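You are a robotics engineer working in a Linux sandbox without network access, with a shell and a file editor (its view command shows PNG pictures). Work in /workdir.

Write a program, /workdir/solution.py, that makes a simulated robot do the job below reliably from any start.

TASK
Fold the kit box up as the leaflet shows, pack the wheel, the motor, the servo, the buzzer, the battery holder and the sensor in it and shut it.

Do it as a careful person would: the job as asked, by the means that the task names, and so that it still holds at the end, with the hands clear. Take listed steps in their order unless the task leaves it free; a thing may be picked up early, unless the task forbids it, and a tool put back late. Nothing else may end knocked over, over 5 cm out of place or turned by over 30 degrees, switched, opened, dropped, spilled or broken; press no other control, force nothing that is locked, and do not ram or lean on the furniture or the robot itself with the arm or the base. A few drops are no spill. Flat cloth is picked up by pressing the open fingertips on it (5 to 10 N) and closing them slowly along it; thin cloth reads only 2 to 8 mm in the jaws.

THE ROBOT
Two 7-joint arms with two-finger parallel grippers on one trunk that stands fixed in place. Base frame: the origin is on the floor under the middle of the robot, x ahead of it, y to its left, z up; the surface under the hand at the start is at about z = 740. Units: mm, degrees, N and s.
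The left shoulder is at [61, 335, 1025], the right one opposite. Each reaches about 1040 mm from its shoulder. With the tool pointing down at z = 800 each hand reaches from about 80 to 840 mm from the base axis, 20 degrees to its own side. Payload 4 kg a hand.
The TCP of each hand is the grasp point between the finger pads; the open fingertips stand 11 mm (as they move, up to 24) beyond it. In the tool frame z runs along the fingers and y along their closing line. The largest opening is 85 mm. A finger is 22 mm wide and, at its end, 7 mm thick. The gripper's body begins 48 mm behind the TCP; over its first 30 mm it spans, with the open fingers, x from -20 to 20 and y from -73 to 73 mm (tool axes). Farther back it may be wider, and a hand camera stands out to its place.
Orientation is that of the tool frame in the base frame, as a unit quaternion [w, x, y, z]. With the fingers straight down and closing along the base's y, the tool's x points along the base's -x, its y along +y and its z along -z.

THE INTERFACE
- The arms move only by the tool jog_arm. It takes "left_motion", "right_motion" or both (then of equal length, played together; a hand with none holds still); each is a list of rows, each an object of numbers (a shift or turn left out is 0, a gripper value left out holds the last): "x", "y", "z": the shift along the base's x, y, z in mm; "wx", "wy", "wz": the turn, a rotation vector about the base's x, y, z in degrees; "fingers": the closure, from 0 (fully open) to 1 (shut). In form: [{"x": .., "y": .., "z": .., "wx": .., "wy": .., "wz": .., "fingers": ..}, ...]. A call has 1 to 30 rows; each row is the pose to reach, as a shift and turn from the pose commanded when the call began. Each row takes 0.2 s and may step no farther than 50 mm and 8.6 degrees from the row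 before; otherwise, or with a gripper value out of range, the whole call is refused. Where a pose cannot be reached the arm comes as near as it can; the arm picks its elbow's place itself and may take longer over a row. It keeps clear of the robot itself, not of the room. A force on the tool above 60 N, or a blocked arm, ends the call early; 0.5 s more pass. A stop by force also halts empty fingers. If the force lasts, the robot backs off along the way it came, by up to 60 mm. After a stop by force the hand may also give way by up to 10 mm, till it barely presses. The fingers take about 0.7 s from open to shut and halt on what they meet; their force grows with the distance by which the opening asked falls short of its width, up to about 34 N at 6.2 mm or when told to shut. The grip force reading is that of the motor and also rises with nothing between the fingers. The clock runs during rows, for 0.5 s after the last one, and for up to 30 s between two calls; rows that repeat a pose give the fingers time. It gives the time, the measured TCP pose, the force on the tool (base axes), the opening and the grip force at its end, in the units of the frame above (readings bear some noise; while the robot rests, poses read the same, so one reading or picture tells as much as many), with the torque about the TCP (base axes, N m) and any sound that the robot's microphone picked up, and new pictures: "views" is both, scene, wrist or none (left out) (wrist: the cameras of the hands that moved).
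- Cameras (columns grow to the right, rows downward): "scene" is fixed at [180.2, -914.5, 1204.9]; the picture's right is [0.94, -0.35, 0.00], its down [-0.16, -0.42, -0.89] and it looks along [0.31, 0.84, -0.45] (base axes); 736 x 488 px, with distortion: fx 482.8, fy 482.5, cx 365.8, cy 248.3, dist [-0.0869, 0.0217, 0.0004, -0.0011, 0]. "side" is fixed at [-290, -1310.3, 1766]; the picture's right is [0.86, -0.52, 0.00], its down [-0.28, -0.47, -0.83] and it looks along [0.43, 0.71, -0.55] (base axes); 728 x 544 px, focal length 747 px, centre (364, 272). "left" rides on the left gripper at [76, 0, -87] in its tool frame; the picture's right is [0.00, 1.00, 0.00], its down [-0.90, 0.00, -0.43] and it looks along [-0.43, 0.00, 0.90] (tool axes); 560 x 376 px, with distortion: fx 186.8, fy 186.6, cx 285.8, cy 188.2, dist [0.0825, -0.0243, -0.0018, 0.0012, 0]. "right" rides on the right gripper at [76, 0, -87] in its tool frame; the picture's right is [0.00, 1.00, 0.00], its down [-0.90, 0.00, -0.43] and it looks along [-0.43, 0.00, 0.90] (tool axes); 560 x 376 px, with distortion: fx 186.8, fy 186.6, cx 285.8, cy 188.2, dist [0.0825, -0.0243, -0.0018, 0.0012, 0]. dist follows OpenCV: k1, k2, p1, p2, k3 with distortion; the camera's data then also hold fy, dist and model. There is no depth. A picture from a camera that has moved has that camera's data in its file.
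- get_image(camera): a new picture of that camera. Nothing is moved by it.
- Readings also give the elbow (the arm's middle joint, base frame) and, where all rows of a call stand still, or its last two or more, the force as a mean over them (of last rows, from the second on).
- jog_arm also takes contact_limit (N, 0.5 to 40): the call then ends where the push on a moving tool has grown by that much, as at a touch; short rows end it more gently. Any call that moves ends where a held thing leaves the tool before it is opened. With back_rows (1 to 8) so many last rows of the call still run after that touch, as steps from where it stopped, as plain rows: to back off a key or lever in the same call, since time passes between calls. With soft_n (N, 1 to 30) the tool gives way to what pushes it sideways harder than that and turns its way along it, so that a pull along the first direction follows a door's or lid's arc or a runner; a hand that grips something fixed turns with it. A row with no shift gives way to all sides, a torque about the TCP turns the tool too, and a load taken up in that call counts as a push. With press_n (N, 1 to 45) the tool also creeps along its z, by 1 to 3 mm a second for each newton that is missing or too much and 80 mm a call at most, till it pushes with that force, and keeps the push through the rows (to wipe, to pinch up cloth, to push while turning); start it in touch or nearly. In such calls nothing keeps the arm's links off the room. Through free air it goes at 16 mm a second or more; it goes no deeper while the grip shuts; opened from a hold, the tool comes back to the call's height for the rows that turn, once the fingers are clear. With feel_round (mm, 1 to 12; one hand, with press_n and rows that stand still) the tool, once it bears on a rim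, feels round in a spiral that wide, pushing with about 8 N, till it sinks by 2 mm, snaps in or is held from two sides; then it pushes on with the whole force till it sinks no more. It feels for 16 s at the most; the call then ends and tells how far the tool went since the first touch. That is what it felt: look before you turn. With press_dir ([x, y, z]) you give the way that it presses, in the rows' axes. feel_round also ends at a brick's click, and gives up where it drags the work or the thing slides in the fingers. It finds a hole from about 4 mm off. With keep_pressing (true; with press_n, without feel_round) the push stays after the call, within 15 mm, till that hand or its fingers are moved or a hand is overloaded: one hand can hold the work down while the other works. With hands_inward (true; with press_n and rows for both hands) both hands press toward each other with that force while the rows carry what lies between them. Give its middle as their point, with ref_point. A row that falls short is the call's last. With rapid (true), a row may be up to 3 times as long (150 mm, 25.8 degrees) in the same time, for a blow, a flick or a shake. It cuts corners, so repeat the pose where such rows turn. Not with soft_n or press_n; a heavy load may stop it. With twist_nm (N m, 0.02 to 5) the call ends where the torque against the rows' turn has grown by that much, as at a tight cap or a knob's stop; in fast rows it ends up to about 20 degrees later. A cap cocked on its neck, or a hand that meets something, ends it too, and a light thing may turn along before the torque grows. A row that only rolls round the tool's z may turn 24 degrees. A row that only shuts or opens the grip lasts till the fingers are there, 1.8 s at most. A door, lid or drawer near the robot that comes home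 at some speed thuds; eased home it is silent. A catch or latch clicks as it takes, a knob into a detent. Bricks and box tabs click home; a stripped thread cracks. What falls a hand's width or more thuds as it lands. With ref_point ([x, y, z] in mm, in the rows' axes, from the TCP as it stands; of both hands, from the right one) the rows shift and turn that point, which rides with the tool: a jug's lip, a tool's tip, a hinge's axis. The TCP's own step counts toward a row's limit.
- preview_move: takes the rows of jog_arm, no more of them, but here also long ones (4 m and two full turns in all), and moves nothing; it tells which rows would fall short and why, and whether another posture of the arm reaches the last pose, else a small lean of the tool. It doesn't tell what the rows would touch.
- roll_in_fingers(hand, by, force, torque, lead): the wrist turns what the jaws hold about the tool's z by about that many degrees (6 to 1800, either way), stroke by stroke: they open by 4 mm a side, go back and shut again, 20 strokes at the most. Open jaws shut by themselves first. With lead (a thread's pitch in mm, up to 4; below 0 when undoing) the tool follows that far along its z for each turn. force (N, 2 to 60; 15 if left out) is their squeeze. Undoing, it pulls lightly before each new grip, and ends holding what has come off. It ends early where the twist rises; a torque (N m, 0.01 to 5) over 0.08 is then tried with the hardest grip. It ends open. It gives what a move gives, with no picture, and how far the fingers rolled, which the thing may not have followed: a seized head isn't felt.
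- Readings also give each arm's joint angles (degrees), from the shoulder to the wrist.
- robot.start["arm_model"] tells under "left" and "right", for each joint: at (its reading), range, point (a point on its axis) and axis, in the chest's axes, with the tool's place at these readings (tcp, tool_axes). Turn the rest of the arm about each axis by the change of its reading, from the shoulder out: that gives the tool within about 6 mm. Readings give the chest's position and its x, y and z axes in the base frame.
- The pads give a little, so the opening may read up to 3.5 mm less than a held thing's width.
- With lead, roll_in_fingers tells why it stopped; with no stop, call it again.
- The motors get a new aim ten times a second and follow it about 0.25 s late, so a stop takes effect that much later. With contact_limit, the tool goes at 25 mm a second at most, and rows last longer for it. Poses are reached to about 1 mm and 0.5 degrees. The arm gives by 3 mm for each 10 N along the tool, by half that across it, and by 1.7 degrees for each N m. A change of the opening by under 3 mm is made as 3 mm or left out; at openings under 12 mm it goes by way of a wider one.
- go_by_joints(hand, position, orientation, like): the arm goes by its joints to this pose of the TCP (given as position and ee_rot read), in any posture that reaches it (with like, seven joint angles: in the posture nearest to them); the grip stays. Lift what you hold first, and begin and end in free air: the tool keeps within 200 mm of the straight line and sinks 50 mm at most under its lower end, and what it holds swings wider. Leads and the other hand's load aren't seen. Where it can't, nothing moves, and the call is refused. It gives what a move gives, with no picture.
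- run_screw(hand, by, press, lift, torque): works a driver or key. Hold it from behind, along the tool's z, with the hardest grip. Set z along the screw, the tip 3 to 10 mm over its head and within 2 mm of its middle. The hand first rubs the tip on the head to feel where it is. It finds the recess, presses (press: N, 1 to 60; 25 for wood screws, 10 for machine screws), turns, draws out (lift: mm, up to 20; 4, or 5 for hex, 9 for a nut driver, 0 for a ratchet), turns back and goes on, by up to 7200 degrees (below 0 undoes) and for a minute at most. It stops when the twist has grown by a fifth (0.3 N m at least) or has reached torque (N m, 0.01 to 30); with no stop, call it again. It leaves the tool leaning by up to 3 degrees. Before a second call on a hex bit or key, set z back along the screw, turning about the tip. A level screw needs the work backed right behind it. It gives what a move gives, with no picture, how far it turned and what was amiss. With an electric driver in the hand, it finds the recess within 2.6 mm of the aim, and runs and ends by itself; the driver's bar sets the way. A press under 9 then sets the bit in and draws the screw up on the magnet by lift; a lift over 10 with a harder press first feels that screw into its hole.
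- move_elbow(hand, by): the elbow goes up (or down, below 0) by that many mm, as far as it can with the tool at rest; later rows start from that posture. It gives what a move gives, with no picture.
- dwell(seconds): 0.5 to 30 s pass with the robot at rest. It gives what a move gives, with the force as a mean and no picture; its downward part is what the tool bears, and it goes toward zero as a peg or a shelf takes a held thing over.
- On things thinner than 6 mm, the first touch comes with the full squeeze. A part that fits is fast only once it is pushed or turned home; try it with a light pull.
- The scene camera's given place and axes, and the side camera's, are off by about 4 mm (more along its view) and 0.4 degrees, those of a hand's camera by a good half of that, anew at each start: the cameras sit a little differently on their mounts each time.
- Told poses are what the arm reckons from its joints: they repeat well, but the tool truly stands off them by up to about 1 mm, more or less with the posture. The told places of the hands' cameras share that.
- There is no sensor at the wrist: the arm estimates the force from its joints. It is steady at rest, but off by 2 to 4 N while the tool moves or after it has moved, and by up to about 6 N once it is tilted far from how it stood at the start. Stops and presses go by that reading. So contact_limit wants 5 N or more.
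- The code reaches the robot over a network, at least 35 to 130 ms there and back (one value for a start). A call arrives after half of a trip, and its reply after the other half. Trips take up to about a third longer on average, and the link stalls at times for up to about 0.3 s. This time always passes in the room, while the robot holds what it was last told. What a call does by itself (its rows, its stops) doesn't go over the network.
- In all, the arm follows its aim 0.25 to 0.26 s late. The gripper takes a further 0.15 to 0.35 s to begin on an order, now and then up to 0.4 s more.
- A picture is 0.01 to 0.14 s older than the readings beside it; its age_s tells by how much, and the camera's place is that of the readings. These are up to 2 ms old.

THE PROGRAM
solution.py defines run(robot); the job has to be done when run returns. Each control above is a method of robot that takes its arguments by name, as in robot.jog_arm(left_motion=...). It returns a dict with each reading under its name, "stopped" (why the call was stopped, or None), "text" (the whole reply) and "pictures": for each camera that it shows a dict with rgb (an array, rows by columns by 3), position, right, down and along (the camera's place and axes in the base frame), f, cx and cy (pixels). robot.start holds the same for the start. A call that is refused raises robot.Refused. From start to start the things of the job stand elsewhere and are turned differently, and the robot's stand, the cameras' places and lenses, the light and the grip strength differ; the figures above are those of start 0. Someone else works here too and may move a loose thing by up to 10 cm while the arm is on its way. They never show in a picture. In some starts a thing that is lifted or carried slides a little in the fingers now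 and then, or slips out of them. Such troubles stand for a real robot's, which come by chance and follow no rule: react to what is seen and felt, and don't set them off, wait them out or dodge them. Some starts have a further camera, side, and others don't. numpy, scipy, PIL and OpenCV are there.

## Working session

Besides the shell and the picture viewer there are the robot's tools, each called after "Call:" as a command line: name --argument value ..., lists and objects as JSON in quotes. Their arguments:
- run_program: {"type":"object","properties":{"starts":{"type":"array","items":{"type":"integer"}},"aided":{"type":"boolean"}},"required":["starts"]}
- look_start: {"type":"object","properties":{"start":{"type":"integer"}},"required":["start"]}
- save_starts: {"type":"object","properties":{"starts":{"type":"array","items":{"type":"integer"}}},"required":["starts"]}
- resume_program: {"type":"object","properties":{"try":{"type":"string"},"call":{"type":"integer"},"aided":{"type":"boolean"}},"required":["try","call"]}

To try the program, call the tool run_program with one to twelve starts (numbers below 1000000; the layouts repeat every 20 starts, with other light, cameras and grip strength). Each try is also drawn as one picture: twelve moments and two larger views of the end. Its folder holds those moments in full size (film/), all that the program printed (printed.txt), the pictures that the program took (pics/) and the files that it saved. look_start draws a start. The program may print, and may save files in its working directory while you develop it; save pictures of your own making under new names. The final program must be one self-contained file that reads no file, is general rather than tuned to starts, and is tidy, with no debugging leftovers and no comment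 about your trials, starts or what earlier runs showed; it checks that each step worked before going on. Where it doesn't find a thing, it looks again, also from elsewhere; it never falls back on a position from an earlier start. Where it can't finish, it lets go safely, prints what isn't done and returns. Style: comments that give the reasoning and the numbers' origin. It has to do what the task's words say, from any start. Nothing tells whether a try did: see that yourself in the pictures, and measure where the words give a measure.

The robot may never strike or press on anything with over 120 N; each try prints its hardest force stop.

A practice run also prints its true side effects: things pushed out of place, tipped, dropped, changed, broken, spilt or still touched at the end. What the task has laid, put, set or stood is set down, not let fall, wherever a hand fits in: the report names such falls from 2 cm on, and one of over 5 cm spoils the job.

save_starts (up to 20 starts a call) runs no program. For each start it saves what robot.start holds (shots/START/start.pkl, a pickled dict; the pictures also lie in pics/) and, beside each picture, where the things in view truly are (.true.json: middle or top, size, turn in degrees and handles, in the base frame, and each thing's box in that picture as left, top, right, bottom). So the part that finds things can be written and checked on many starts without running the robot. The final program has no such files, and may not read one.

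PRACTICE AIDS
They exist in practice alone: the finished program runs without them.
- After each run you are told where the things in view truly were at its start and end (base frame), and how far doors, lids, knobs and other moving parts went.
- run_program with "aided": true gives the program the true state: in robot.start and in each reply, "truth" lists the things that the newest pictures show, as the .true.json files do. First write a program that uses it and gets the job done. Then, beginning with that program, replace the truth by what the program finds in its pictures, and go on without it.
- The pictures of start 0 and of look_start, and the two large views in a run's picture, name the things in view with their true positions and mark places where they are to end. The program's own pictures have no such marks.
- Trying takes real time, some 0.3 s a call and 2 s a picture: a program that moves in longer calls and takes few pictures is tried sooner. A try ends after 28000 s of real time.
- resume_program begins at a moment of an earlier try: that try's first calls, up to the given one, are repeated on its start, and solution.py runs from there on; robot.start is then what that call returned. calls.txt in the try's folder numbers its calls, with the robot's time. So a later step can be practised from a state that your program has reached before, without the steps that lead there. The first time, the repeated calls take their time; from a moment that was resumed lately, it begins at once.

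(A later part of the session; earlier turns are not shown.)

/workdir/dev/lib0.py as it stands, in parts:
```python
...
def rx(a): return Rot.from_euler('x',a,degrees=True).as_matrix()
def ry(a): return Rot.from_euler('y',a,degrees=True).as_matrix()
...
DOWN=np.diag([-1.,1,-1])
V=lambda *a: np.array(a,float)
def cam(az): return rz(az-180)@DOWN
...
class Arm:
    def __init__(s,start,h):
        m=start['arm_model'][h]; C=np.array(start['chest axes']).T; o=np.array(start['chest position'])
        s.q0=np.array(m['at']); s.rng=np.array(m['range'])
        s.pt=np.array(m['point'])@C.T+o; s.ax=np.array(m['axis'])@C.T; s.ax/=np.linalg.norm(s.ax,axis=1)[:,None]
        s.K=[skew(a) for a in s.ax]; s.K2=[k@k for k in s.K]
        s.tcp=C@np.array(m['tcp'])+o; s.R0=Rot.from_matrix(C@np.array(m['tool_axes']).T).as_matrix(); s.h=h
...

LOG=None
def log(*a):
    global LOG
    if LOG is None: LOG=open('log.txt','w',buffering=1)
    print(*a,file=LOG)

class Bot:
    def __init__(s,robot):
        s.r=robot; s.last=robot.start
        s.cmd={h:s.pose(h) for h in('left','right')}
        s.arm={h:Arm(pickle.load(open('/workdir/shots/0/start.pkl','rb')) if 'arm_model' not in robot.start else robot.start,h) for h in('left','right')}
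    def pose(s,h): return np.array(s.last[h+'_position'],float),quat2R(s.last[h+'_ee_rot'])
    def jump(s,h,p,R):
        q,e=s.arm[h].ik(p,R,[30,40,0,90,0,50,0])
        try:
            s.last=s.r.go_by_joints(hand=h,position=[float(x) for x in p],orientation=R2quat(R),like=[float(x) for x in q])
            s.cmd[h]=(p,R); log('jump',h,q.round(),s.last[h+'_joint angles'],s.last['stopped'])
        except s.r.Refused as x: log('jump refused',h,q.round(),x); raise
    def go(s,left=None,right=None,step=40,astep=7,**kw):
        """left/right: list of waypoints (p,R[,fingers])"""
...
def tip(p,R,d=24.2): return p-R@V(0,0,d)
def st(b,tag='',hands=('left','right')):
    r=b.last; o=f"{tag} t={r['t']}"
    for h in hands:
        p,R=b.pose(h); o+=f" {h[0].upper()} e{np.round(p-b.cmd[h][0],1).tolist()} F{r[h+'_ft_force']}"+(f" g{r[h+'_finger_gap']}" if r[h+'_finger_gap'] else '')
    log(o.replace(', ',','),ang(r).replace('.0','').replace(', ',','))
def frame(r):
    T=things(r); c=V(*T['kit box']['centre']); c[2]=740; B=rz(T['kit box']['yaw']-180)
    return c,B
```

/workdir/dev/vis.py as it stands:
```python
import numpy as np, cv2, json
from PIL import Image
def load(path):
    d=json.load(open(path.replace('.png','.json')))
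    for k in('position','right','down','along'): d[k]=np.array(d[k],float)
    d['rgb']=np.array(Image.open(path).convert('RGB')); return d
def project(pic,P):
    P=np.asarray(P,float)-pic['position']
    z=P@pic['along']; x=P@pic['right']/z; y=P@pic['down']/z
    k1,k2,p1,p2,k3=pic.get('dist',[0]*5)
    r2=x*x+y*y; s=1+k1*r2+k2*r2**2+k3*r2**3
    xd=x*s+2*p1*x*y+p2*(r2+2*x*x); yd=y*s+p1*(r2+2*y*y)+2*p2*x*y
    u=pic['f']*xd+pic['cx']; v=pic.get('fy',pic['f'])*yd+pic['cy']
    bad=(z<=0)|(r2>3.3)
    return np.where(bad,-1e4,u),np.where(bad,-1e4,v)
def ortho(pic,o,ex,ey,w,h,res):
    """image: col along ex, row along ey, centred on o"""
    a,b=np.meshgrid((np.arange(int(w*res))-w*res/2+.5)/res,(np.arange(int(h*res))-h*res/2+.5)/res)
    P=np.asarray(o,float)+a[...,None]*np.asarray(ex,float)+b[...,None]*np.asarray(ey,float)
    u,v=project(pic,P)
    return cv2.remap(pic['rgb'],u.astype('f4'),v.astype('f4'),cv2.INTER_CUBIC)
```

```bash
cd /workdir; cat > dev/e3.py <<'E'
def run(robot):
    b=Bot(robot)
    # right hand looks along +y at the left gripper
    Rr=rx(90-25.5)@cam(90); 
    Rr=rx(90+25.5)@cam(90)
    pr=V(450,-150,1000)
    Rr=rx(90-25.5)@cam(-90)
    b.jump('right',pr,Rr)
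    log(pr+Rr@V(76,0,-87),Rr@V(-.43,0,.9))
    c=pr+Rr@V(76,0,-87)
    pl=c+V(0,250,-70)
    b.jump('left',pl,cam(90))
    for az,f in((90,0),(90,.5),(90,1),(0,1)):
        b.go(left=[(pl,cam(az),f)]*3); robot.get_image(camera='right'); log(b.last['left_position'],b.last['left_ee_rot'],b.last['left_finger_gap'])
        pickle.dump(b.pose('left'),open(f'pose_{az}_{f}.pkl','wb'))
    for f in np.arange(0,1.01,.1):
        b.go(left=[(pl,cam(0),f)]*3); log(round(f,1),b.last['left_finger_gap'],b.last['left_finger_force'])
E
./mk dev/lib0.py dev/e3.py
```

```text
(no output)
```

Call:
run_program --starts '[4]'

```text
start 4: the program ran to its end; ended at 51 s after 21 calls; force stops 0; side effects: none; picture: runs/009_start4/film.png
truly, at the start (base frame, mm): kit box middle [517.0, -138.0, 741.0], turned 178.0 degrees; wheel middle [622.0, 239.0, 758.0], turned -112.0 degrees; kit box inside top [517.0, -140.0, 743.0], turned 178.0 degrees; motor middle [536.0, 271.0, 760.0], turned -20.0 degrees; servo middle [507.0, 198.0, 759.0], turned -25.0 degrees; buzzer middle [591.0, 161.0, 758.0], turned -27.0 degrees; battery holder middle [446.0, 307.0, 758.0], turned -24.0 degrees; sensor middle [417.0, 232.0, 758.0], turned -19.0 degrees; goods board middle [513.0, 237.0, 744.0], turned -112.0 degrees; kit box right side middle [394.0, -134.0, 741.0], turned to 0.0 degrees (shut 90.0, open 0.0); kit box right front ear middle [398.0, -17.0, 741.0], turned to -0.0 degrees (shut 90.0, open 0.0); kit box front wall middle [521.0, -20.0, 741.0], turned to -0.0 degrees (shut 90.0, open 0.0); kit box wall top middle [522.0, 10.0, 741.0], turned to -0.0 degrees (shut 90.0, open 0.0); kit box inner wall middle [523.0, 40.0, 741.0], turned to -0.0 degrees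 (shut 90.0, open 0.0); kit box right back ear middle [391.0, -252.0, 741.0], turned to 0.0 degrees (shut 90.0, open 0.0); kit box back wall middle [514.0, -256.0, 741.0], turned to -0.0 degrees (shut 90.0, open 0.0)
truly, at the end (base frame, mm): kit box middle [517.0, -138.0, 741.0], turned 178.0 degrees; wheel middle [622.0, 239.0, 758.0], turned -112.0 degrees; kit box inside top [517.0, -140.0, 743.0], turned 178.0 degrees; motor middle [536.0, 271.0, 760.0], turned -20.0 degrees; servo middle [507.0, 198.0, 759.0], turned -25.0 degrees; buzzer middle [591.0, 161.0, 758.0], turned -27.0 degrees; battery holder middle [446.0, 307.0, 758.0], turned -24.0 degrees; sensor middle [417.0, 232.0, 758.0], turned -19.0 degrees; kit box right front ear middle [398.0, -17.0, 741.0], turned to -0.0 degrees (shut 90.0, open 0.0); kit box front wall middle [521.0, -20.0, 741.0], turned to -0.0 degrees (shut 90.0, open 0.0); kit box wall top middle [522.0, 10.0, 741.0], turned to -0.0 degrees (shut 90.0, open 0.0); kit box inner wall middle [523.0, 40.0, 741.0], turned to -0.0 degrees (shut 90.0, open 0.0); kit box right side middle [394.0, -134.0, 741.0], turned to 0.0 degrees (shut 90.0, open 0.0); kit box left front ear middle [644.0, -24.0, 741.0], turned to -0.0 degrees (shut 90.0, open 0.0); kit box left side middle [640.0, -142.0, 741.0], turned to 0.0 degrees (shut 90.0, open 0.0); kit box right back ear middle [391.0, -252.0, 741.0], turned to 0.0 degrees (shut 90.0, open 0.0)
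truly, parts that move: kit box right side turns from 90 (shut) to 0 (open) degrees: 0 at the start, 0 to 0 on the way, 0 at the end; kit box right front ear turns from 90 (shut) to 0 (open) degrees: -0 at the start, -0 to -0 on the way, -0 at the end; kit box front wall turns from 90 (shut) to 0 (open) degrees: -0 at the start, -0 to -0 on the way, -0 at the end; kit box wall top turns from 90 (shut) to 0 (open) degrees: -0 at the start, -0 to -0 on the way, -0 at the end; kit box inner wall turns from 90 (shut) to 0 (open) degrees: -0 at the start, -0 to -0 on the way, -0 at the end; kit box right back ear turns from 90 (shut) to 0 (open) degrees: 0 at the start, 0 to 0 on the way, 0 at the end; kit box back wall turns from 90 (shut) to 0 (open) degrees: -0 at the start, -0 to -0 on the way, -0 at the end; kit box left side turns from 90 (shut) to 0 (open) degrees: 0 at the start, 0 to 0 on the way, 0 at the end
```

```bash
cd /workdir; ./lg; python3 - <<'E'
import sys,glob,pickle; sys.path.insert(0,'dev')
from vis import *
d=sorted(glob.glob('runs/*'))[-1]
fs=sorted(glob.glob(d+'/pics/*right.png'))[1:]
out=[]
for f,k in zip(fs,['90_0','90_0.5','90_1','0_1']):
    p,R=pickle.load(open(f'{d}/pose_{k}.pkl','rb')); pic=load(f)
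    ex=R[:,1] if k[0]=='9' else R[:,0]
    res=2.4
    im=ortho(pic,p-R[:,2]*90,ex,R[:,2],200,260,res)
    im=(255*(im/255.)**.55).astype('u1')
    for a in range(-100,101,20):
        cv2.line(im,(int((a+100)*res),0),(int((a+100)*res),im.shape[0]),(0,255,0) if a==0 else (200,200,0),1); cv2.putText(im,str(a),(int((a+100)*res)-10,12),0,.4,(255,0,0),1)
    for a in range(-220,41,20):
        r=int((a+220)*res); cv2.line(im,(0,r),(im.shape[1],r),(200,200,0),1); cv2.putText(im,str(a),(0,r),0,.4,(255,0,0),1)
    out.append(im)
Image.fromarray(np.hstack(out)).save('v/a.png')
E
```

```text
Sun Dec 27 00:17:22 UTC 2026
runs/009_start4
jump right [-14.  31.   0. 113. -63.  78. -36.] [-14.5, 30.9, 0.1, 112.9, -63.6, 77.9, -35.8] None
[ 450.         -261.2437631   968.85798381] [-9.54791801e-17  9.97446528e-01  6.51685143e-04]
jump left [  41.   36.    0.   84.   -0.   60. -131.] [41.9, 35.9, 1.7, 84.1, -1.4, 60.1, -129.4] None
[450.3, -11.3, 898.9] [-0.001, 0.706, 0.708, -0.003] 85.1
[450.2, -11.3, 898.9] [-0.001, 0.706, 0.708, -0.003] 42.8
[450.2, -11.3, 898.9] [-0.001, 0.706, 0.708, -0.003] 0.0
[450.0, -11.7, 898.9] [-0.002, 1.0, 0.001, 0.0] 0.0
0.0 85.1 0.3
0.1 76.3 0.0
0.2 68.4 0.1
0.3 59.2 0.1
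0.4 51.1 0.1
0.5 41.9 0.1
0.6 34.0 0.1
0.7 25.2 0.0
0.8 17.3 0.2
0.9 8.5 0.1
1.0 0.0 15.8
```

View /workdir/v/a.png

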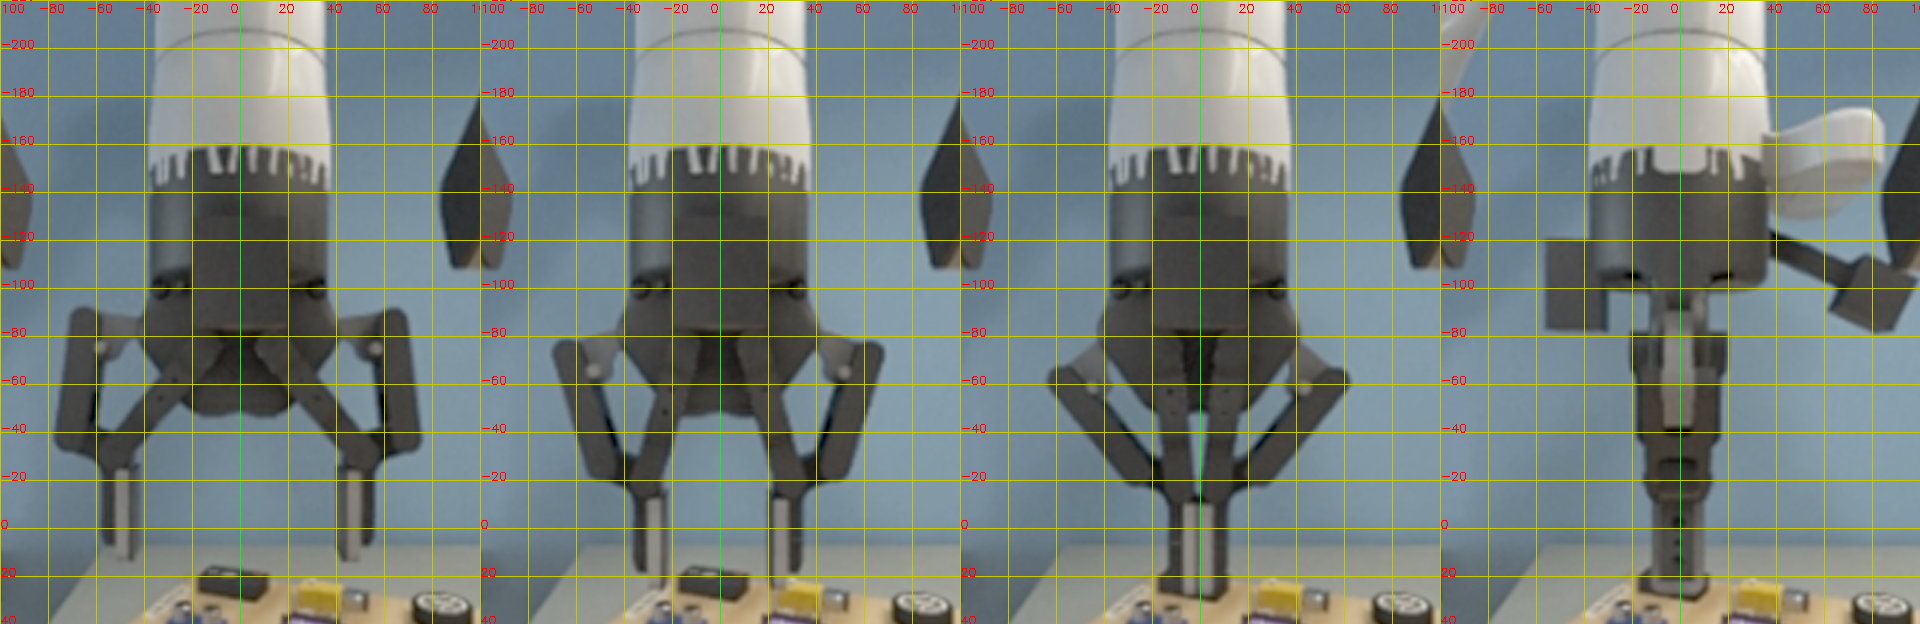

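```bash
cd /workdir; python3 - <<'E'
import sys,glob,pickle; sys.path.insert(0,'dev')
from vis import *
out=[]
for s in range(20):
    T={t['name']:t for c in ['scene','left','right','side'] for t in json.load(open(f'shots/{s}/pics/000_{c}.true.json'))['things']}
    c=np.array(T['kit box']['centre']); a=np.radians(T['kit box']['yaw']-180)
    ex=np.array([np.cos(a),np.sin(a),0]); ey=np.array([-np.sin(a),np.cos(a),0])
    pic=load(f'shots/{s}/pics/000_side.png')
    res=.4
    im=ortho(pic,c+ey*100+ex*50,-ey,-ex,960,660,res)
    for X in(150,200,250): 
        r=int((330+50-X)*res); cv2.line(im,(0,r),(im.shape[1],r),(255,0,0),1)
    for Y in(200,250,300): 
        r=int((480+100-Y)*res); cv2.line(im,(r,0),(r,im.shape[0]),(0,0,255),1)
    cv2.putText(im,f"{s} {c[:2]} {np.degrees(a)%360:.0f}",(5,im.shape[0]-8),0,.5,(255,255,0),1)
    out.append(im)
Image.fromarray(np.vstack([np.hstack(out[i*5:i*5+5]) for i in range(4)])).save('v/a.png')
E
```

```text
(no output)
```

View /workdir/v/a.png

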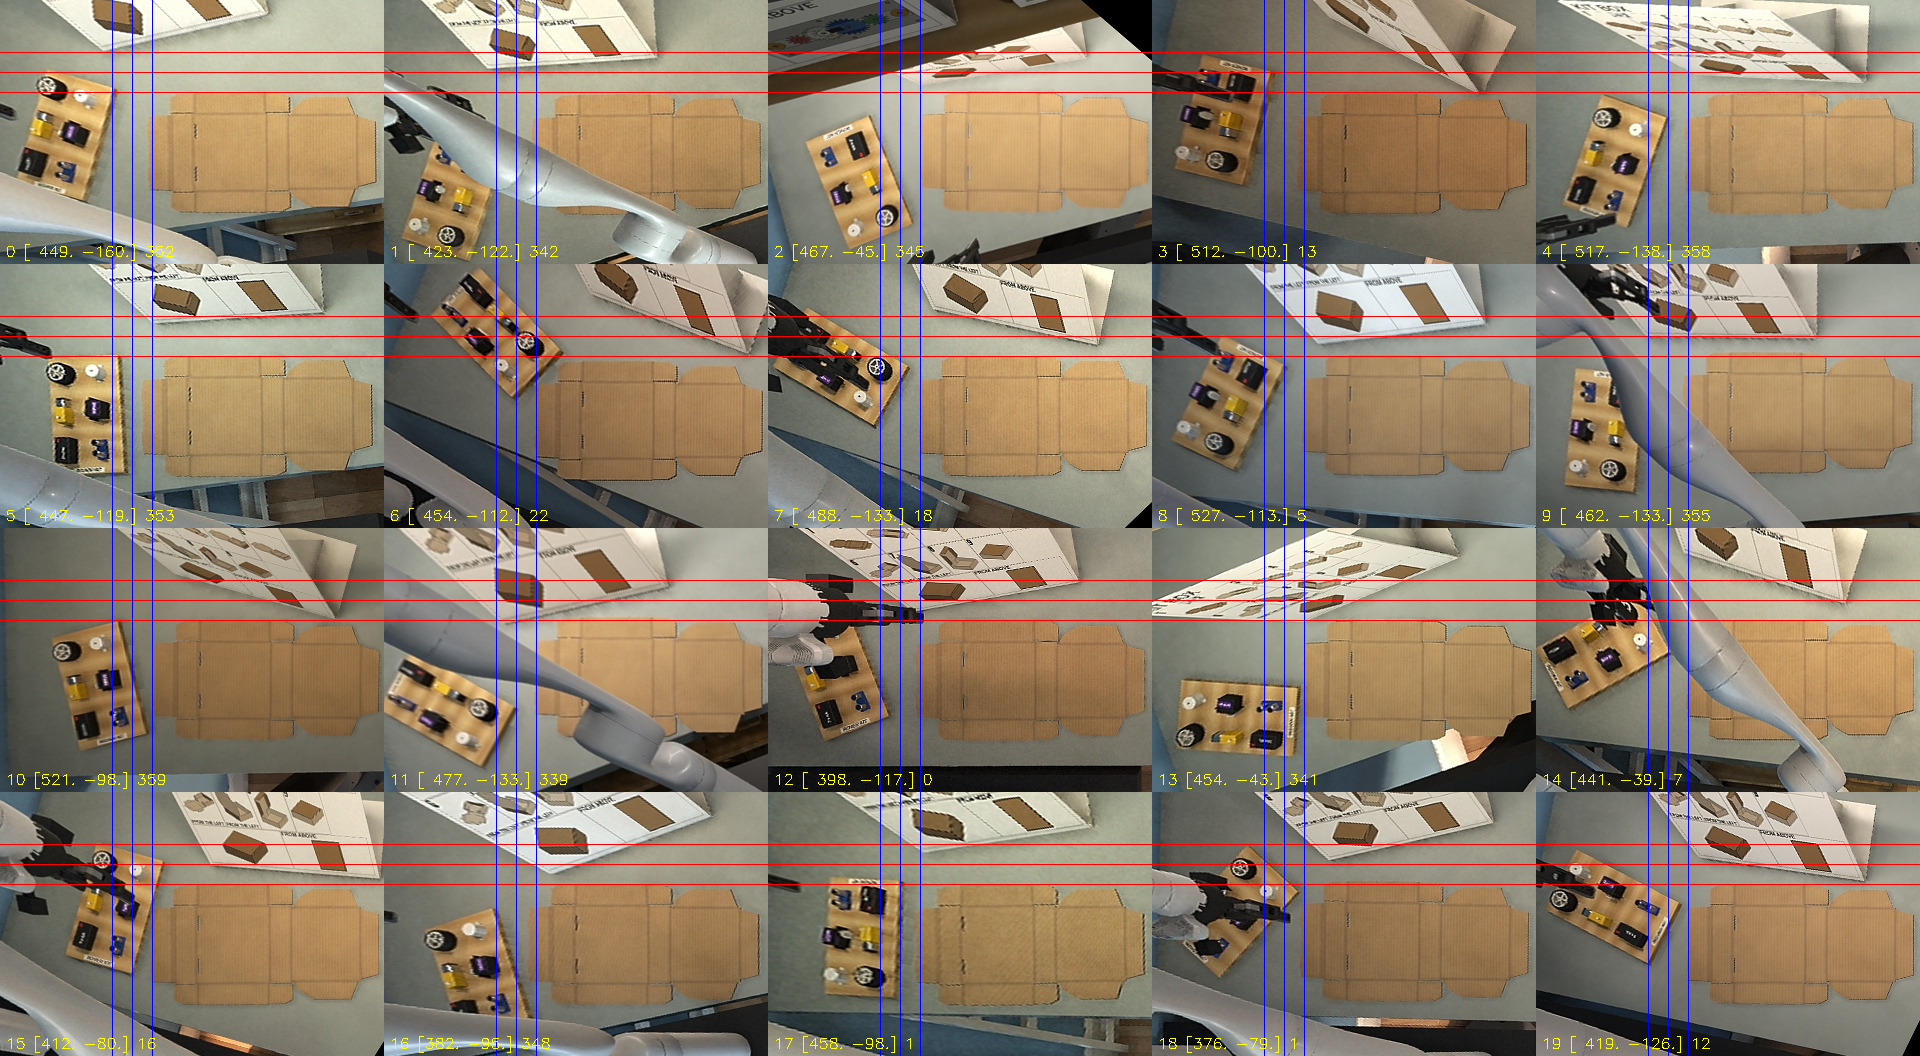

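```bash
cd /workdir; python3 - <<'E'
import pickle
s=pickle.load(open('shots/0/start.pkl','rb'))
t=open('dev/lib0.py').read()
t=t.replace("pickle.load(open('/workdir/shots/0/start.pkl','rb'))","START0")
t=t.replace("LOG=None\n","START0="+repr({k:s[k] for k in('arm_model','chest axes','chest position')})+"\nLOG=None\n",1)
open('dev/lib0.py','w').write(t)
E
cat > dev/e4.py <<'E'
def sides(b):
    c,B=frame(b.last); W=lambda x,y,z: c+B@V(x,y,z)
    R=B@DOWN
    def both(x,z,tl=0,**k):
        RL=B@ry(tl)@DOWN
        return dict(left=[(tip(W(x,0,z),RL)-RL@V(11,0,0),RL,1)],right=[(tip(W(-x,0,z),R)+R@V(11,0,0),R,1)])
    def path(pts,**k):
        L=[both(*p) for p in pts]; b.go(left=[l['left'][0] for l in L],right=[l['right'][0] for l in L],**k)
    t=both(154,150)
    b.jump('right',*t['right'][0][:2]); b.jump('left',*t['left'][0][:2])
    path([(154,10),(154,.3)]); st(b)
    pre=12
    path([(148.5-pre,.3)],step=4); st(b,'pre')
    for a in [5,10,15,20,30,40,50,60,70]:
        r=np.radians(a); k=pre*min(1,(85-a)/55)
        path([(96+52.5*np.cos(r)-k,.3+52.5*np.sin(r)-1.5*(1-np.cos(r)))],step=3); st(b,a)
    path([(105,42,0)],step=3); st(b,'slide')
    for a in (90,100,105,105,110,110):
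        r=np.radians(a-90); x=96+1.5/np.cos(r)-40.5*np.tan(r)
        path([(x,42,10)],step=6); st(b,a)
        if a==110: b.last=b.r.dwell(seconds=5); st(b,'hold')
        path([(120,42,10)],step=10); st(b,' rel')
def run(robot):
    b=Bot(robot); sides(b)
E
./mk dev/lib0.py dev/e4.py
```

```text
(no output)
```

Call:
run_program --starts '[17]' --aided true

```text
start 17: the program ran to its end; ended at 62 s after 28 calls; force stops 0; side effects: none; picture: runs/010_start17/film.png
truly, at the start (base frame, mm): kit box middle [458.0, -98.0, 741.0], turned -179.0 degrees; wheel middle [369.0, 191.0, 758.0], turned 88.0 degrees; kit box inside top [458.0, -100.0, 743.0], turned -179.0 degrees; motor middle [460.0, 190.0, 760.0], turned 180.0 degrees; servo middle [464.0, 269.0, 759.0], turned 175.0 degrees; buzzer middle [372.0, 275.0, 758.0], turned 173.0 degrees; battery holder middle [557.0, 186.0, 758.0], turned 176.0 degrees; sensor middle [560.0, 266.0, 758.0], turned -179.0 degrees; kit box front wall middle [455.0, 20.0, 741.0], turned to -0.0 degrees (shut 90.0, open 0.0); kit box right side middle [335.0, -101.0, 741.0], turned to 0.0 degrees (shut 90.0, open 0.0); kit box left side middle [581.0, -95.0, 741.0], turned to 0.0 degrees (shut 90.0, open 0.0); kit box back wall middle [461.0, -217.0, 741.0], turned to -0.0 degrees (shut 90.0, open 0.0); kit box wall top middle [454.0, 50.0, 741.0], turned to -0.0 degrees (shut 90.0, open 0.0); kit box right front ear middle [332.0, 16.0, 741.0], turned to -0.0 degrees (shut 90.0, open 0.0); kit box inner wall middle [454.0, 79.0, 741.0], turned to -0.0 degrees (shut 90.0, open 0.0); kit box left front ear middle [578.0, 22.0, 741.0], turned to -0.0 degrees (shut 90.0, open 0.0)
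truly, at the end (base frame, mm): kit box middle [468.0, -97.0, 742.0], turned -178.0 degrees; wheel middle [369.0, 191.0, 758.0], turned 88.0 degrees; kit box inside top [468.0, -98.0, 743.0], turned -178.0 degrees; motor middle [460.0, 190.0, 760.0], turned 180.0 degrees; servo middle [464.0, 269.0, 759.0], turned 175.0 degrees; buzzer middle [372.0, 275.0, 758.0], turned 173.0 degrees; battery holder middle [557.0, 186.0, 758.0], turned 176.0 degrees; sensor middle [560.0, 266.0, 758.0], turned -179.0 degrees; kit box left side middle [591.0, -92.0, 742.0], turned to 0.0 degrees (shut 90.0, open 0.0); kit box right side middle [345.0, -102.0, 742.0], turned to -0.3 degrees (shut 90.0, open 0.0); kit box left back ear middle [596.0, -209.0, 742.0], turned to -0.0 degrees (shut 90.0, open 0.0); kit box right front ear middle [340.0, 16.0, 742.0], turned to 0.3 degrees (shut 90.0, open 0.0); kit box left front ear middle [586.0, 26.0, 742.0], turned to 0.2 degrees (shut 90.0, open 0.0); kit box right back ear middle [350.0, -219.0, 742.0], turned to 0.0 degrees (shut 90.0, open 0.0); kit box back wall middle [473.0, -215.0, 742.0], turned to -0.3 degrees (shut 90.0, open 0.0); kit box front wall middle [463.0, 22.0, 742.0], turned to 0.2 degrees (shut 90.0, open 0.0)
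truly, parts that move: kit box front wall turns from 90 (shut) to 0 (open) degrees: -0 at the start, -0 to 0.2 on the way, 0.2 at the end; kit box right side turns from 90 (shut) to 0 (open) degrees: 0 at the start, -0.3 to 9.7 on the way, -0.3 at the end; kit box left side turns from 90 (shut) to 0 (open) degrees: 0 at the start, 0 to 11.6 on the way, 0 at the end; kit box back wall turns from 90 (shut) to 0 (open) degrees: -0 at the start, -0.3 to -0 on the way, -0.3 at the end; kit box wall top turns from 90 (shut) to 0 (open) degrees: -0 at the start, -0 to -0 on the way, -0 at the end; kit box right front ear turns from 90 (shut) to 0 (open) degrees: -0 at the start, -0 to 0.3 on the way, 0.3 at the end; kit box inner wall turns from 90 (shut) to 0 (open) degrees: -0 at the start, -0 to -0 on the way, -0 at the end; kit box left front ear turns from 90 (shut) to 0 (open) degrees: -0 at the start, -0 to 0.2 on the way, 0.2 at the end
```

```bash
/workdir/lg
```

```text
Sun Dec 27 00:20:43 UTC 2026
runs/010_start17
jump right [ 44.  13.  -0. 119.   0.  48. 137.] [45.4, 12.9, 1.2, 119.2, -0.3, 47.9, 136.9] None
jump left [ 37.  70.  -0.   9.   0. 101. 142.] [36.9, 70.2, -1.1, 9.4, 1.0, 100.3, 142.1] None
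 t=20.3 L e[-0.4,-0.2,0.1] F[2.2,0.7,-1.0] R e[-0.2,-0.2,-0.3] F[1.3,-0.4,2.6]  box[458,-98,741] -179
pre t=21.9 L e[12.7,4.0,4.8] F[18.3,0.7,-0.6] R e[-10.4,-2.0,-0.4] F[-18.1,2.1,6.3] LS=1 box[459,-98,743] -178 tilt1
5 t=22.8 L e[12.6,4.3,4.4] F[19.4,2.5,0.0] R e[-10.8,-3.1,-2.9] F[-16.7,-0.4,-0.6] LS=2 RS=1 box[459,-99,745] -177 tilt1
10 t=23.7 L e[13.2,5.1,4.6] F[20.9,1.3,-0.3] R e[-11.1,-2.8,-2.6] F[-17.6,-1.2,-1.0] LS=4 RS=3 box[459,-98,749] -177 tilt1
15 t=24.7 L e[13.6,4.6,5.5] F[19.4,2.3,-1.9] R e[-12.0,-3.3,-3.0] F[-18.3,-0.7,-0.9] LS=6 RS=5 box[459,-98,751] -177 tilt1
20 t=25.6 L e[14.7,5.0,5.8] F[20.3,1.0,-0.8] R e[-12.4,-3.2,-2.8] F[-18.6,-0.1,-1.2] LS=12 RS=10 box[460,-98,751] -177 tilt1
30 t=26.9 L e[-0.5,0.1,0.2] F[1.3,1.3,-0.3] R e[0.3,0.4,0.5] F[-0.7,-1.7,-0.3]  box[468,-97,742] -178
40 t=28.1 L e[0.3,0.4,0.3] F[1.8,1.8,-1.6] R e[0.4,-0.3,-0.4] F[-0.6,-0.5,0.2]  box[468,-97,742] -178
50 t=29.2 L e[-0.2,-0.0,0.2] F[1.1,0.7,0.7] R e[-0.0,0.0,0.0] F[-0.4,-0.1,0.4]  box[468,-97,742] -178
60 t=30.4 L e[-0.4,-0.2,-0.3] F[1.7,0.1,1.6] R e[0.1,0.3,-0.1] F[-0.5,0.1,0.9]  box[468,-97,742] -178
70 t=31.5 L e[-0.2,-0.2,-0.3] F[2.5,0.1,-0.5] R e[-0.1,-0.3,0.2] F[-1.1,0.0,0.8]  box[468,-97,742] -178
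slide t=32.6 L e[0.5,-0.5,0.2] F[2.0,0.1,0.9] R e[0.1,-0.4,0.2] F[-0.1,-0.3,2.6]  box[468,-97,742] -178
90 t=33.6 L e[-0.0,-0.2,0.6] F[2.3,-3.3,-0.4] R e[-0.0,0.1,0.0] F[-1.5,-1.0,1.3]  box[468,-97,742] -178
 rel t=34.7 L e[-0.0,0.4,-0.7] F[0.9,1.5,0.4] R e[-0.1,0.2,-0.3] F[1.6,0.0,1.1]  box[468,-97,742] -178
100 t=36.4 L e[-0.3,-0.1,-0.0] F[4.2,0.1,-0.1] R e[0.2,-0.0,0.1] F[-1.1,-0.2,0.3]  box[468,-97,742] -178
 rel t=37.5 L e[-0.6,0.3,-0.8] F[1.6,0.0,-1.0] R e[0.3,-0.4,0.0] F[2.4,-0.5,2.1]  box[468,-97,742] -178
105 t=39.3 L e[-0.6,-0.5,-0.2] F[1.9,2.7,-0.4] R e[-0.2,0.0,0.1] F[-1.3,-0.6,1.0]  box[468,-97,742] -178
 rel t=40.6 L e[-0.7,0.2,-1.0] F[0.8,-1.1,-1.1] R e[-0.5,-0.1,-0.3] F[2.0,0.4,1.2]  box[468,-97,742] -178
105 t=42.4 L e[-0.4,-0.5,-0.4] F[1.7,2.0,-2.0] R e[-0.0,-0.3,0.0] F[-0.1,-0.7,2.0]  box[468,-97,742] -178
 rel t=43.9 L e[-0.5,-0.2,-0.4] F[1.2,0.7,-2.0] R e[-0.2,-0.2,0.0] F[0.1,-0.1,1.2]  box[468,-97,742] -178
110 t=45.9 L e[-0.6,-0.3,0.7] F[2.3,0.0,-1.3] R e[-0.1,-0.1,-0.3] F[-0.5,-1.3,0.6]  box[468,-97,742] -178
hold t=51.4 L e[-0.3,-0.1,0.2] F[2.4,-0.3,-1.4] R e[-0.3,-0.2,-0.4] F[-0.5,-1.3,0.8]  box[468,-97,742] -178
 rel t=52.9 L e[-0.4,-0.3,-0.6] F[1.8,1.0,-0.2] R e[-0.3,-0.2,-0.2] F[1.7,0.6,0.7]  box[468,-97,742] -178
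110 t=55.0 L e[-0.3,0.3,-0.1] F[0.5,1.0,-1.8] R e[0.0,-0.3,0.2] F[-0.7,0.0,2.7]  box[468,-97,742] -178
hold t=60.5 L e[-0.4,0.1,-0.3] F[0.6,0.9,-1.9] R e[-0.3,-0.2,0.2] F[-0.8,-0.1,2.8]  box[468,-97,742] -178
 rel t=61.9 L e[-0.5,0.8,-0.4] F[0.5,1.0,-0.5] R e[-0.2,0.2,0.2] F[1.2,0.4,1.2]  box[468,-97,742] -178
```

```bash
cd /workdir; cat > dev/e4.py <<'E'
Z=V(0,0,1)
def unit(v): return v/np.linalg.norm(v)
def rake(A,Bp,n,cam_out,beta=0):
    """open hand whose two finger tips' leading edges are at A and Bp; n outward"""
    x0=n if cam_out else -n
    y=unit(A-Bp); y=y*np.sign(y@np.cross(-Z,x0))
    z=-(np.cos(np.radians(beta))*Z+np.sin(np.radians(beta))*n); z=unit(z-y*(y@z)); x=np.cross(y,z)
    R=np.c_[x,y,z]
    return (A+Bp)/2-R@V(-11 if cam_out else 11,0,11.1),R,0
def hold(b,h,P,R,force,f=1,jump=False):
    d=24.2 if f==1 else 11.1
    if jump: b.jump(h,tip(P+Z*150,R,d),R)
    b.go(**{h:[(tip(P+Z*80,R,d),R,f),(tip(P+Z*10,R,d),R,f)]})
    b.go(**{h:[(b.cmd[h][0],R)]*6},press_n=force,keep_pressing=True,press_dir=[0,0,-1]); st(b,'hold')
def side(b,s,over,jump=False):
    R_=('right',)
    c,B=frame(b.last); W=lambda x,y,z: c+B@V(s*x,y,z); n=B@V(s,0,0)
    g=lambda xa,za,xb,zb,be=0: rake(W(xa,26,za),W(xb,-66,zb),n,s<0,be)
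    E=148.5; pre=6
    if jump: b.jump('right',*g(E+5,150,E+10,150)[:2])
    b.go(right=[g(E+5,80,E+10,80),g(E+5,8,E+10,8)]); 
    b.go(right=[g(E+3,-1.5,E+8,.5),g(E-pre,-1.5,E-pre+5,.5)],step=5); st(b,'pre')
    b.go(right=[g(E-pre,9,E-pre+5,0)],step=2); st(b,'liftA',R_)
    b.go(right=[g(E-pre,9,E-pre,0),g(E-pre+4,9,E-pre-1,0)],step=1.5); st(b,'toB',R_)
    for a in [15,25,35,50,70,90]:
        r=np.radians(a); x=96+52.5*np.cos(r)+1.5*np.sin(r); z=1.5+52.5*np.sin(r)-1.5*np.cos(r)
        m=np.interp(a,[10,50,90],[7,7,14]); p=np.interp(a,[10,35,90],[7,7,2]); k=np.interp(a,[15,35,50],[4,4,0])
        b.go(right=[g(x-p+k,z-m,x-p,z-m)],step=4); st(b,a,R_)
    for a in over:
        r=np.radians(a-90); x=96+1.5/np.cos(r)-38.5*np.tan(r)
        b.go(right=[g(x,40,x,40)],step=8); st(b,a,R_)
        b.go(right=[g(120,40,120,40)],step=15); st(b,' rel',R_)
    b.go(right=[g(125,120,125,120)])
def run(robot):
    b=Bot(robot)
    c,B=frame(b.last); W=lambda x,y,z: c+B@V(x,y,z)
    b.jump('right',tip(W(-160,-20,200),B@DOWN),B@DOWN)
    hold(b,'left',W(0,10,3),B@rx(-30)@cam(0),25,jump=True)
    side(b,-1,[95,100,110,110,120,130])
    side(b,1,[115])
E
./mk dev/lib0.py dev/e4.py
```

```text
(no output)
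```

Call:
run_program --starts '[17]' --aided true

```text
start 17: the program ran to its end; ended at 83 s after 41 calls; force stops 7, the hardest at 61 N; side effects: kit box is still touched; picture: runs/011_start17/film.png
truly, at the start (base frame, mm): kit box middle [458.0, -98.0, 741.0], turned -179.0 degrees; wheel middle [369.0, 191.0, 758.0], turned 88.0 degrees; kit box inside top [458.0, -100.0, 743.0], turned -179.0 degrees; motor middle [460.0, 190.0, 760.0], turned 180.0 degrees; servo middle [464.0, 269.0, 759.0], turned 175.0 degrees; buzzer middle [372.0, 275.0, 758.0], turned 173.0 degrees; battery holder middle [557.0, 186.0, 758.0], turned 176.0 degrees; sensor middle [560.0, 266.0, 758.0], turned -179.0 degrees; kit box front wall middle [455.0, 20.0, 741.0], turned to -0.0 degrees (shut 90.0, open 0.0); kit box right side middle [335.0, -101.0, 741.0], turned to 0.0 degrees (shut 90.0, open 0.0); kit box left side middle [581.0, -95.0, 741.0], turned to 0.0 degrees (shut 90.0, open 0.0); kit box back wall middle [461.0, -217.0, 741.0], turned to -0.0 degrees (shut 90.0, open 0.0); kit box wall top middle [454.0, 50.0, 741.0], turned to -0.0 degrees (shut 90.0, open 0.0); kit box right front ear middle [332.0, 16.0, 741.0], turned to -0.0 degrees (shut 90.0, open 0.0); kit box inner wall middle [454.0, 79.0, 741.0], turned to -0.0 degrees (shut 90.0, open 0.0); kit box left front ear middle [578.0, 22.0, 741.0], turned to -0.0 degrees (shut 90.0, open 0.0)
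truly, at the end (base frame, mm): kit box middle [553.0, -89.0, 741.0], turned -178.0 degrees; wheel middle [369.0, 191.0, 758.0], turned 88.0 degrees; kit box inside top [553.0, -90.0, 743.0], turned -178.0 degrees; motor middle [460.0, 190.0, 760.0], turned 180.0 degrees; servo middle [464.0, 269.0, 759.0], turned 175.0 degrees; buzzer middle [372.0, 275.0, 758.0], turned 173.0 degrees; battery holder middle [557.0, 186.0, 758.0], turned 176.0 degrees; sensor middle [560.0, 266.0, 758.0], turned -179.0 degrees; kit box front wall middle [550.0, 30.0, 742.0], turned to 0.0 degrees (shut 90.0, open 0.0); kit box left side middle [676.0, -85.0, 742.0], turned to 0.5 degrees (shut 90.0, open 0.0); kit box wall top middle [549.0, 59.0, 742.0], turned to 0.0 degrees (shut 90.0, open 0.0); kit box left front ear middle [673.0, 33.0, 742.0], turned to 0.8 degrees (shut 90.0, open 0.0); kit box back wall middle [557.0, -207.0, 742.0], turned to 0.0 degrees (shut 90.0, open 0.0); kit box right side middle [430.0, -92.0, 742.0], turned to 0.4 degrees (shut 90.0, open 0.0); kit box inner wall middle [548.0, 89.0, 742.0], turned to 0.0 degrees (shut 90.0, open 0.0); kit box right front ear middle [427.0, 25.0, 742.0], turned to 0.0 degrees (shut 90.0, open 0.0)
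truly, parts that move: kit box front wall turns from 90 (shut) to 0 (open) degrees: -0 at the start, -0 to 0.1 on the way, 0 at the end; kit box right side turns from 90 (shut) to 0 (open) degrees: 0 at the start, 0 to 5.2 on the way, 0.4 at the end; kit box left side turns from 90 (shut) to 0 (open) degrees: 0 at the start, 0 to 0.5 on the way, 0.5 at the end; kit box back wall turns from 90 (shut) to 0 (open) degrees: -0 at the start, -0 to 0.1 on the way, 0 at the end; kit box wall top turns from 90 (shut) to 0 (open) degrees: -0 at the start, -0 to -0 on the way, 0 at the end; kit box right front ear turns from 90 (shut) to 0 (open) degrees: -0 at the start, -0 to -0 on the way, 0 at the end; kit box inner wall turns from 90 (shut) to 0 (open) degrees: -0 at the start, -0 to -0 on the way, 0 at the end; kit box left front ear turns from 90 (shut) to 0 (open) degrees: -0 at the start, -0 to 0.9 on the way, 0.8 at the end
```

```bash
/workdir/lg
```

```text
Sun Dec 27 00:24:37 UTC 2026
runs/011_start17
jump right [ 41.   7.  -0. 115.   0.  58. 140.] [37.9, 7.1, -3.5, 115.3, 0.5, 57.5, 139.5] None
jump left [ 32.  32.  -0.  97. -40.  40.  -5.] [32.0, 32.3, -0.5, 96.8, -39.4, 40.4, -5.3] None
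hold t=14.3 L e[0.1,-0.4,-10.0] F[-0.8,8.2,24.1] R e[-0.3,0.5,0.3] F[0.0,0.2,1.5] g85.1  box[459,-99,741] -179
pre t=17.4 L e[2.1,-1.0,-9.8] F[0.1,6.9,23.6] R e[-4.5,-0.7,1.0] F[-8.3,-0.4,5.6] g85.6  box[460,-99,741] -179
liftA t=18.6 R e[0.1,0.7,0.4] F[-0.4,-0.5,0.6] g85.1 RS=1 box[461,-100,741] -179
toB t=19.9 R e[-3.8,-0.8,-0.2] F[-4.2,-0.3,2.5] g85.1  box[462,-100,741] -178
15 t=20.6 R e[-3.4,-1.8,-1.1] F[-5.1,-1.6,-0.6] g85.1 RS=5 box[463,-100,741] -178
25 t=21.8 R e[-0.2,-0.5,0.1] F[-0.1,-0.2,0.3] g85.1  box[463,-101,741] -178
35 t=22.9 R e[-0.3,0.1,0.3] F[-1.1,-1.7,-0.9] g85.1  box[463,-101,741] -178
50 t=24.3 R e[-0.5,0.3,0.2] F[0.4,-0.4,0.2] g85.1  box[463,-101,741] -178
70 t=25.6 R e[0.4,0.1,0.3] F[-1.1,0.6,0.5] g85.1  box[463,-101,741] -178
90 t=27.1 R e[-0.5,-0.5,0.1] F[-1.6,-1.0,1.2] g85.1  box[463,-101,741] -178
95 t=27.9 R e[-0.5,0.0,0.1] F[-1.0,-1.2,1.6] g85.1  box[463,-101,741] -178
 rel t=28.8 R e[-0.7,-0.5,0.4] F[0.9,-0.6,0.6] g85.1  box[463,-101,741] -178
100 t=30.2 R e[0.2,-0.1,0.5] F[-0.5,0.2,1.4] g85.1  box[463,-101,741] -178
 rel t=31.1 R e[-0.4,-0.4,0.3] F[1.8,0.2,1.8] g85.1  box[463,-101,741] -178
110 t=32.8 R e[-0.3,0.1,0.4] F[-0.4,-0.9,2.3] g85.1  box[463,-101,741] -178
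 rel t=33.9 R e[-0.6,0.1,0.2] F[1.5,-0.6,1.2] g85.1  box[463,-101,741] -178
110 t=35.5 R e[-0.5,-0.3,0.6] F[-1.1,-0.6,0.2] g85.1  box[463,-101,741] -178
 rel t=36.6 R e[-0.2,-0.0,0.7] F[0.6,-1.2,0.9] g85.1  box[463,-101,741] -178
120 t=38.4 R e[-0.3,0.4,0.1] F[-0.5,-1.6,2.0] g85.1  box[463,-101,741] -178
 rel t=39.5 R e[0.1,0.1,0.5] F[1.2,-0.2,2.0] g85.1  box[463,-101,741] -178
130 t=41.4 R e[-0.6,-0.2,0.4] F[-1.5,-0.1,1.5] g85.1  box[463,-101,741] -178
 rel t=42.8 R e[-0.7,-0.0,0.4] F[1.3,-1.3,1.6] g85.1  box[463,-101,741] -178
  NOTE stops so far : 1
  STOP stopped in row 8 (right hand): the arm was blocked (hand on the other arm); the commanded 
  NOTE stops so far : 2, the hardest at 60 N
  STOP stopped in row 15 (right hand): the force on the tool passed its limit at 60 N (the readin
pre t=49.6 L e[48.8,7.4,-8.2] F[1.5,3.1,5.8] R e[0.0,0.0,0.0] F[-0.3,0.0,2.4] g85.1 LS=0 box[504,-94,741] -178
  NOTE stops so far : 3, the hardest at 60 N
  STOP stopped in row 29 (right hand): the force on the tool passed its limit at 60 N (the readin
liftA t=56.0 R e[0.0,0.0,0.0] F[-2.1,-1.4,3.6] g85.1 LS=0 box[512,-91,741] -178
  NOTE stops so far : 3, the hardest at 60 N
  NOTE stops so far : 4, the hardest at 60 N
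  STOP stopped in row 5 (right hand): the force on the tool passed its limit at 60 N (the reading
toB t=64.0 R e[0.0,0.0,0.0] F[-0.7,-1.5,3.4] g86.1 LS=0 box[520,-89,741] -178
  NOTE stops so far : 5, the hardest at 60 N
  STOP stopped in row 13 (right hand): the force on the tool passed its limit at 60 N (the readin
15 t=67.1 R e[0.0,0.0,0.0] F[-1.2,-2.4,2.9] g85.1 LS=0 box[530,-85,741] -178
  NOTE stops so far : 6, the hardest at 60 N
  STOP stopped in row 12 (right hand): the force on the tool passed its limit at 60 N (the readin
25 t=70.0 R e[0.0,0.0,0.0] F[-2.4,-1.9,4.0] g85.6 LS=0 box[538,-83,741] -178
  NOTE stops so far : 7, the hardest at 61 N
  STOP stopped in row 13 (right hand): the force on the tool passed its limit at 61 N (the readin
35 t=73.1 R e[0.0,0.0,0.0] F[-2.2,-2.0,5.2] g86.1 LS=0 box[548,-82,741] -178
  NOTE stops so far : 8, the hardest at 61 N
  STOP stopped in row 12 (right hand): the force on the tool passed its limit at 61 N (the readin
50 t=76.3 R e[0.0,0.0,0.0] F[-2.4,-2.0,5.2] g85.6 LS=0 LF=1 box[552,-82,741] -178
  NOTE stops so far : 8, the hardest at 61 N
70 t=78.6 R e[-4.0,22.9,22.4] F[-12.9,17.9,34.4] g85.6 LS=0 LF=1 box[553,-83,741] -178
  NOTE stops so far : 8, the hardest at 61 N
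90 t=80.2 R e[7.9,19.6,22.7] F[6.6,18.3,29.3] g85.6 LF=1 box[551,-86,741] -178
  NOTE stops so far : 8, the hardest at 61 N
115 t=81.1 R e[15.9,16.3,22.7] F[19.0,17.1,27.7] g86.1 LF=1 box[545,-90,741] -178
  NOTE stops so far : 8, the hardest at 61 N
 rel t=82.2 R e[-10.5,19.7,21.1] F[-26.5,11.5,35.5] g86.1 LS=0 LF=1 box[553,-89,741] -178
  NOTE stops so far : 8, the hardest at 61 N
```

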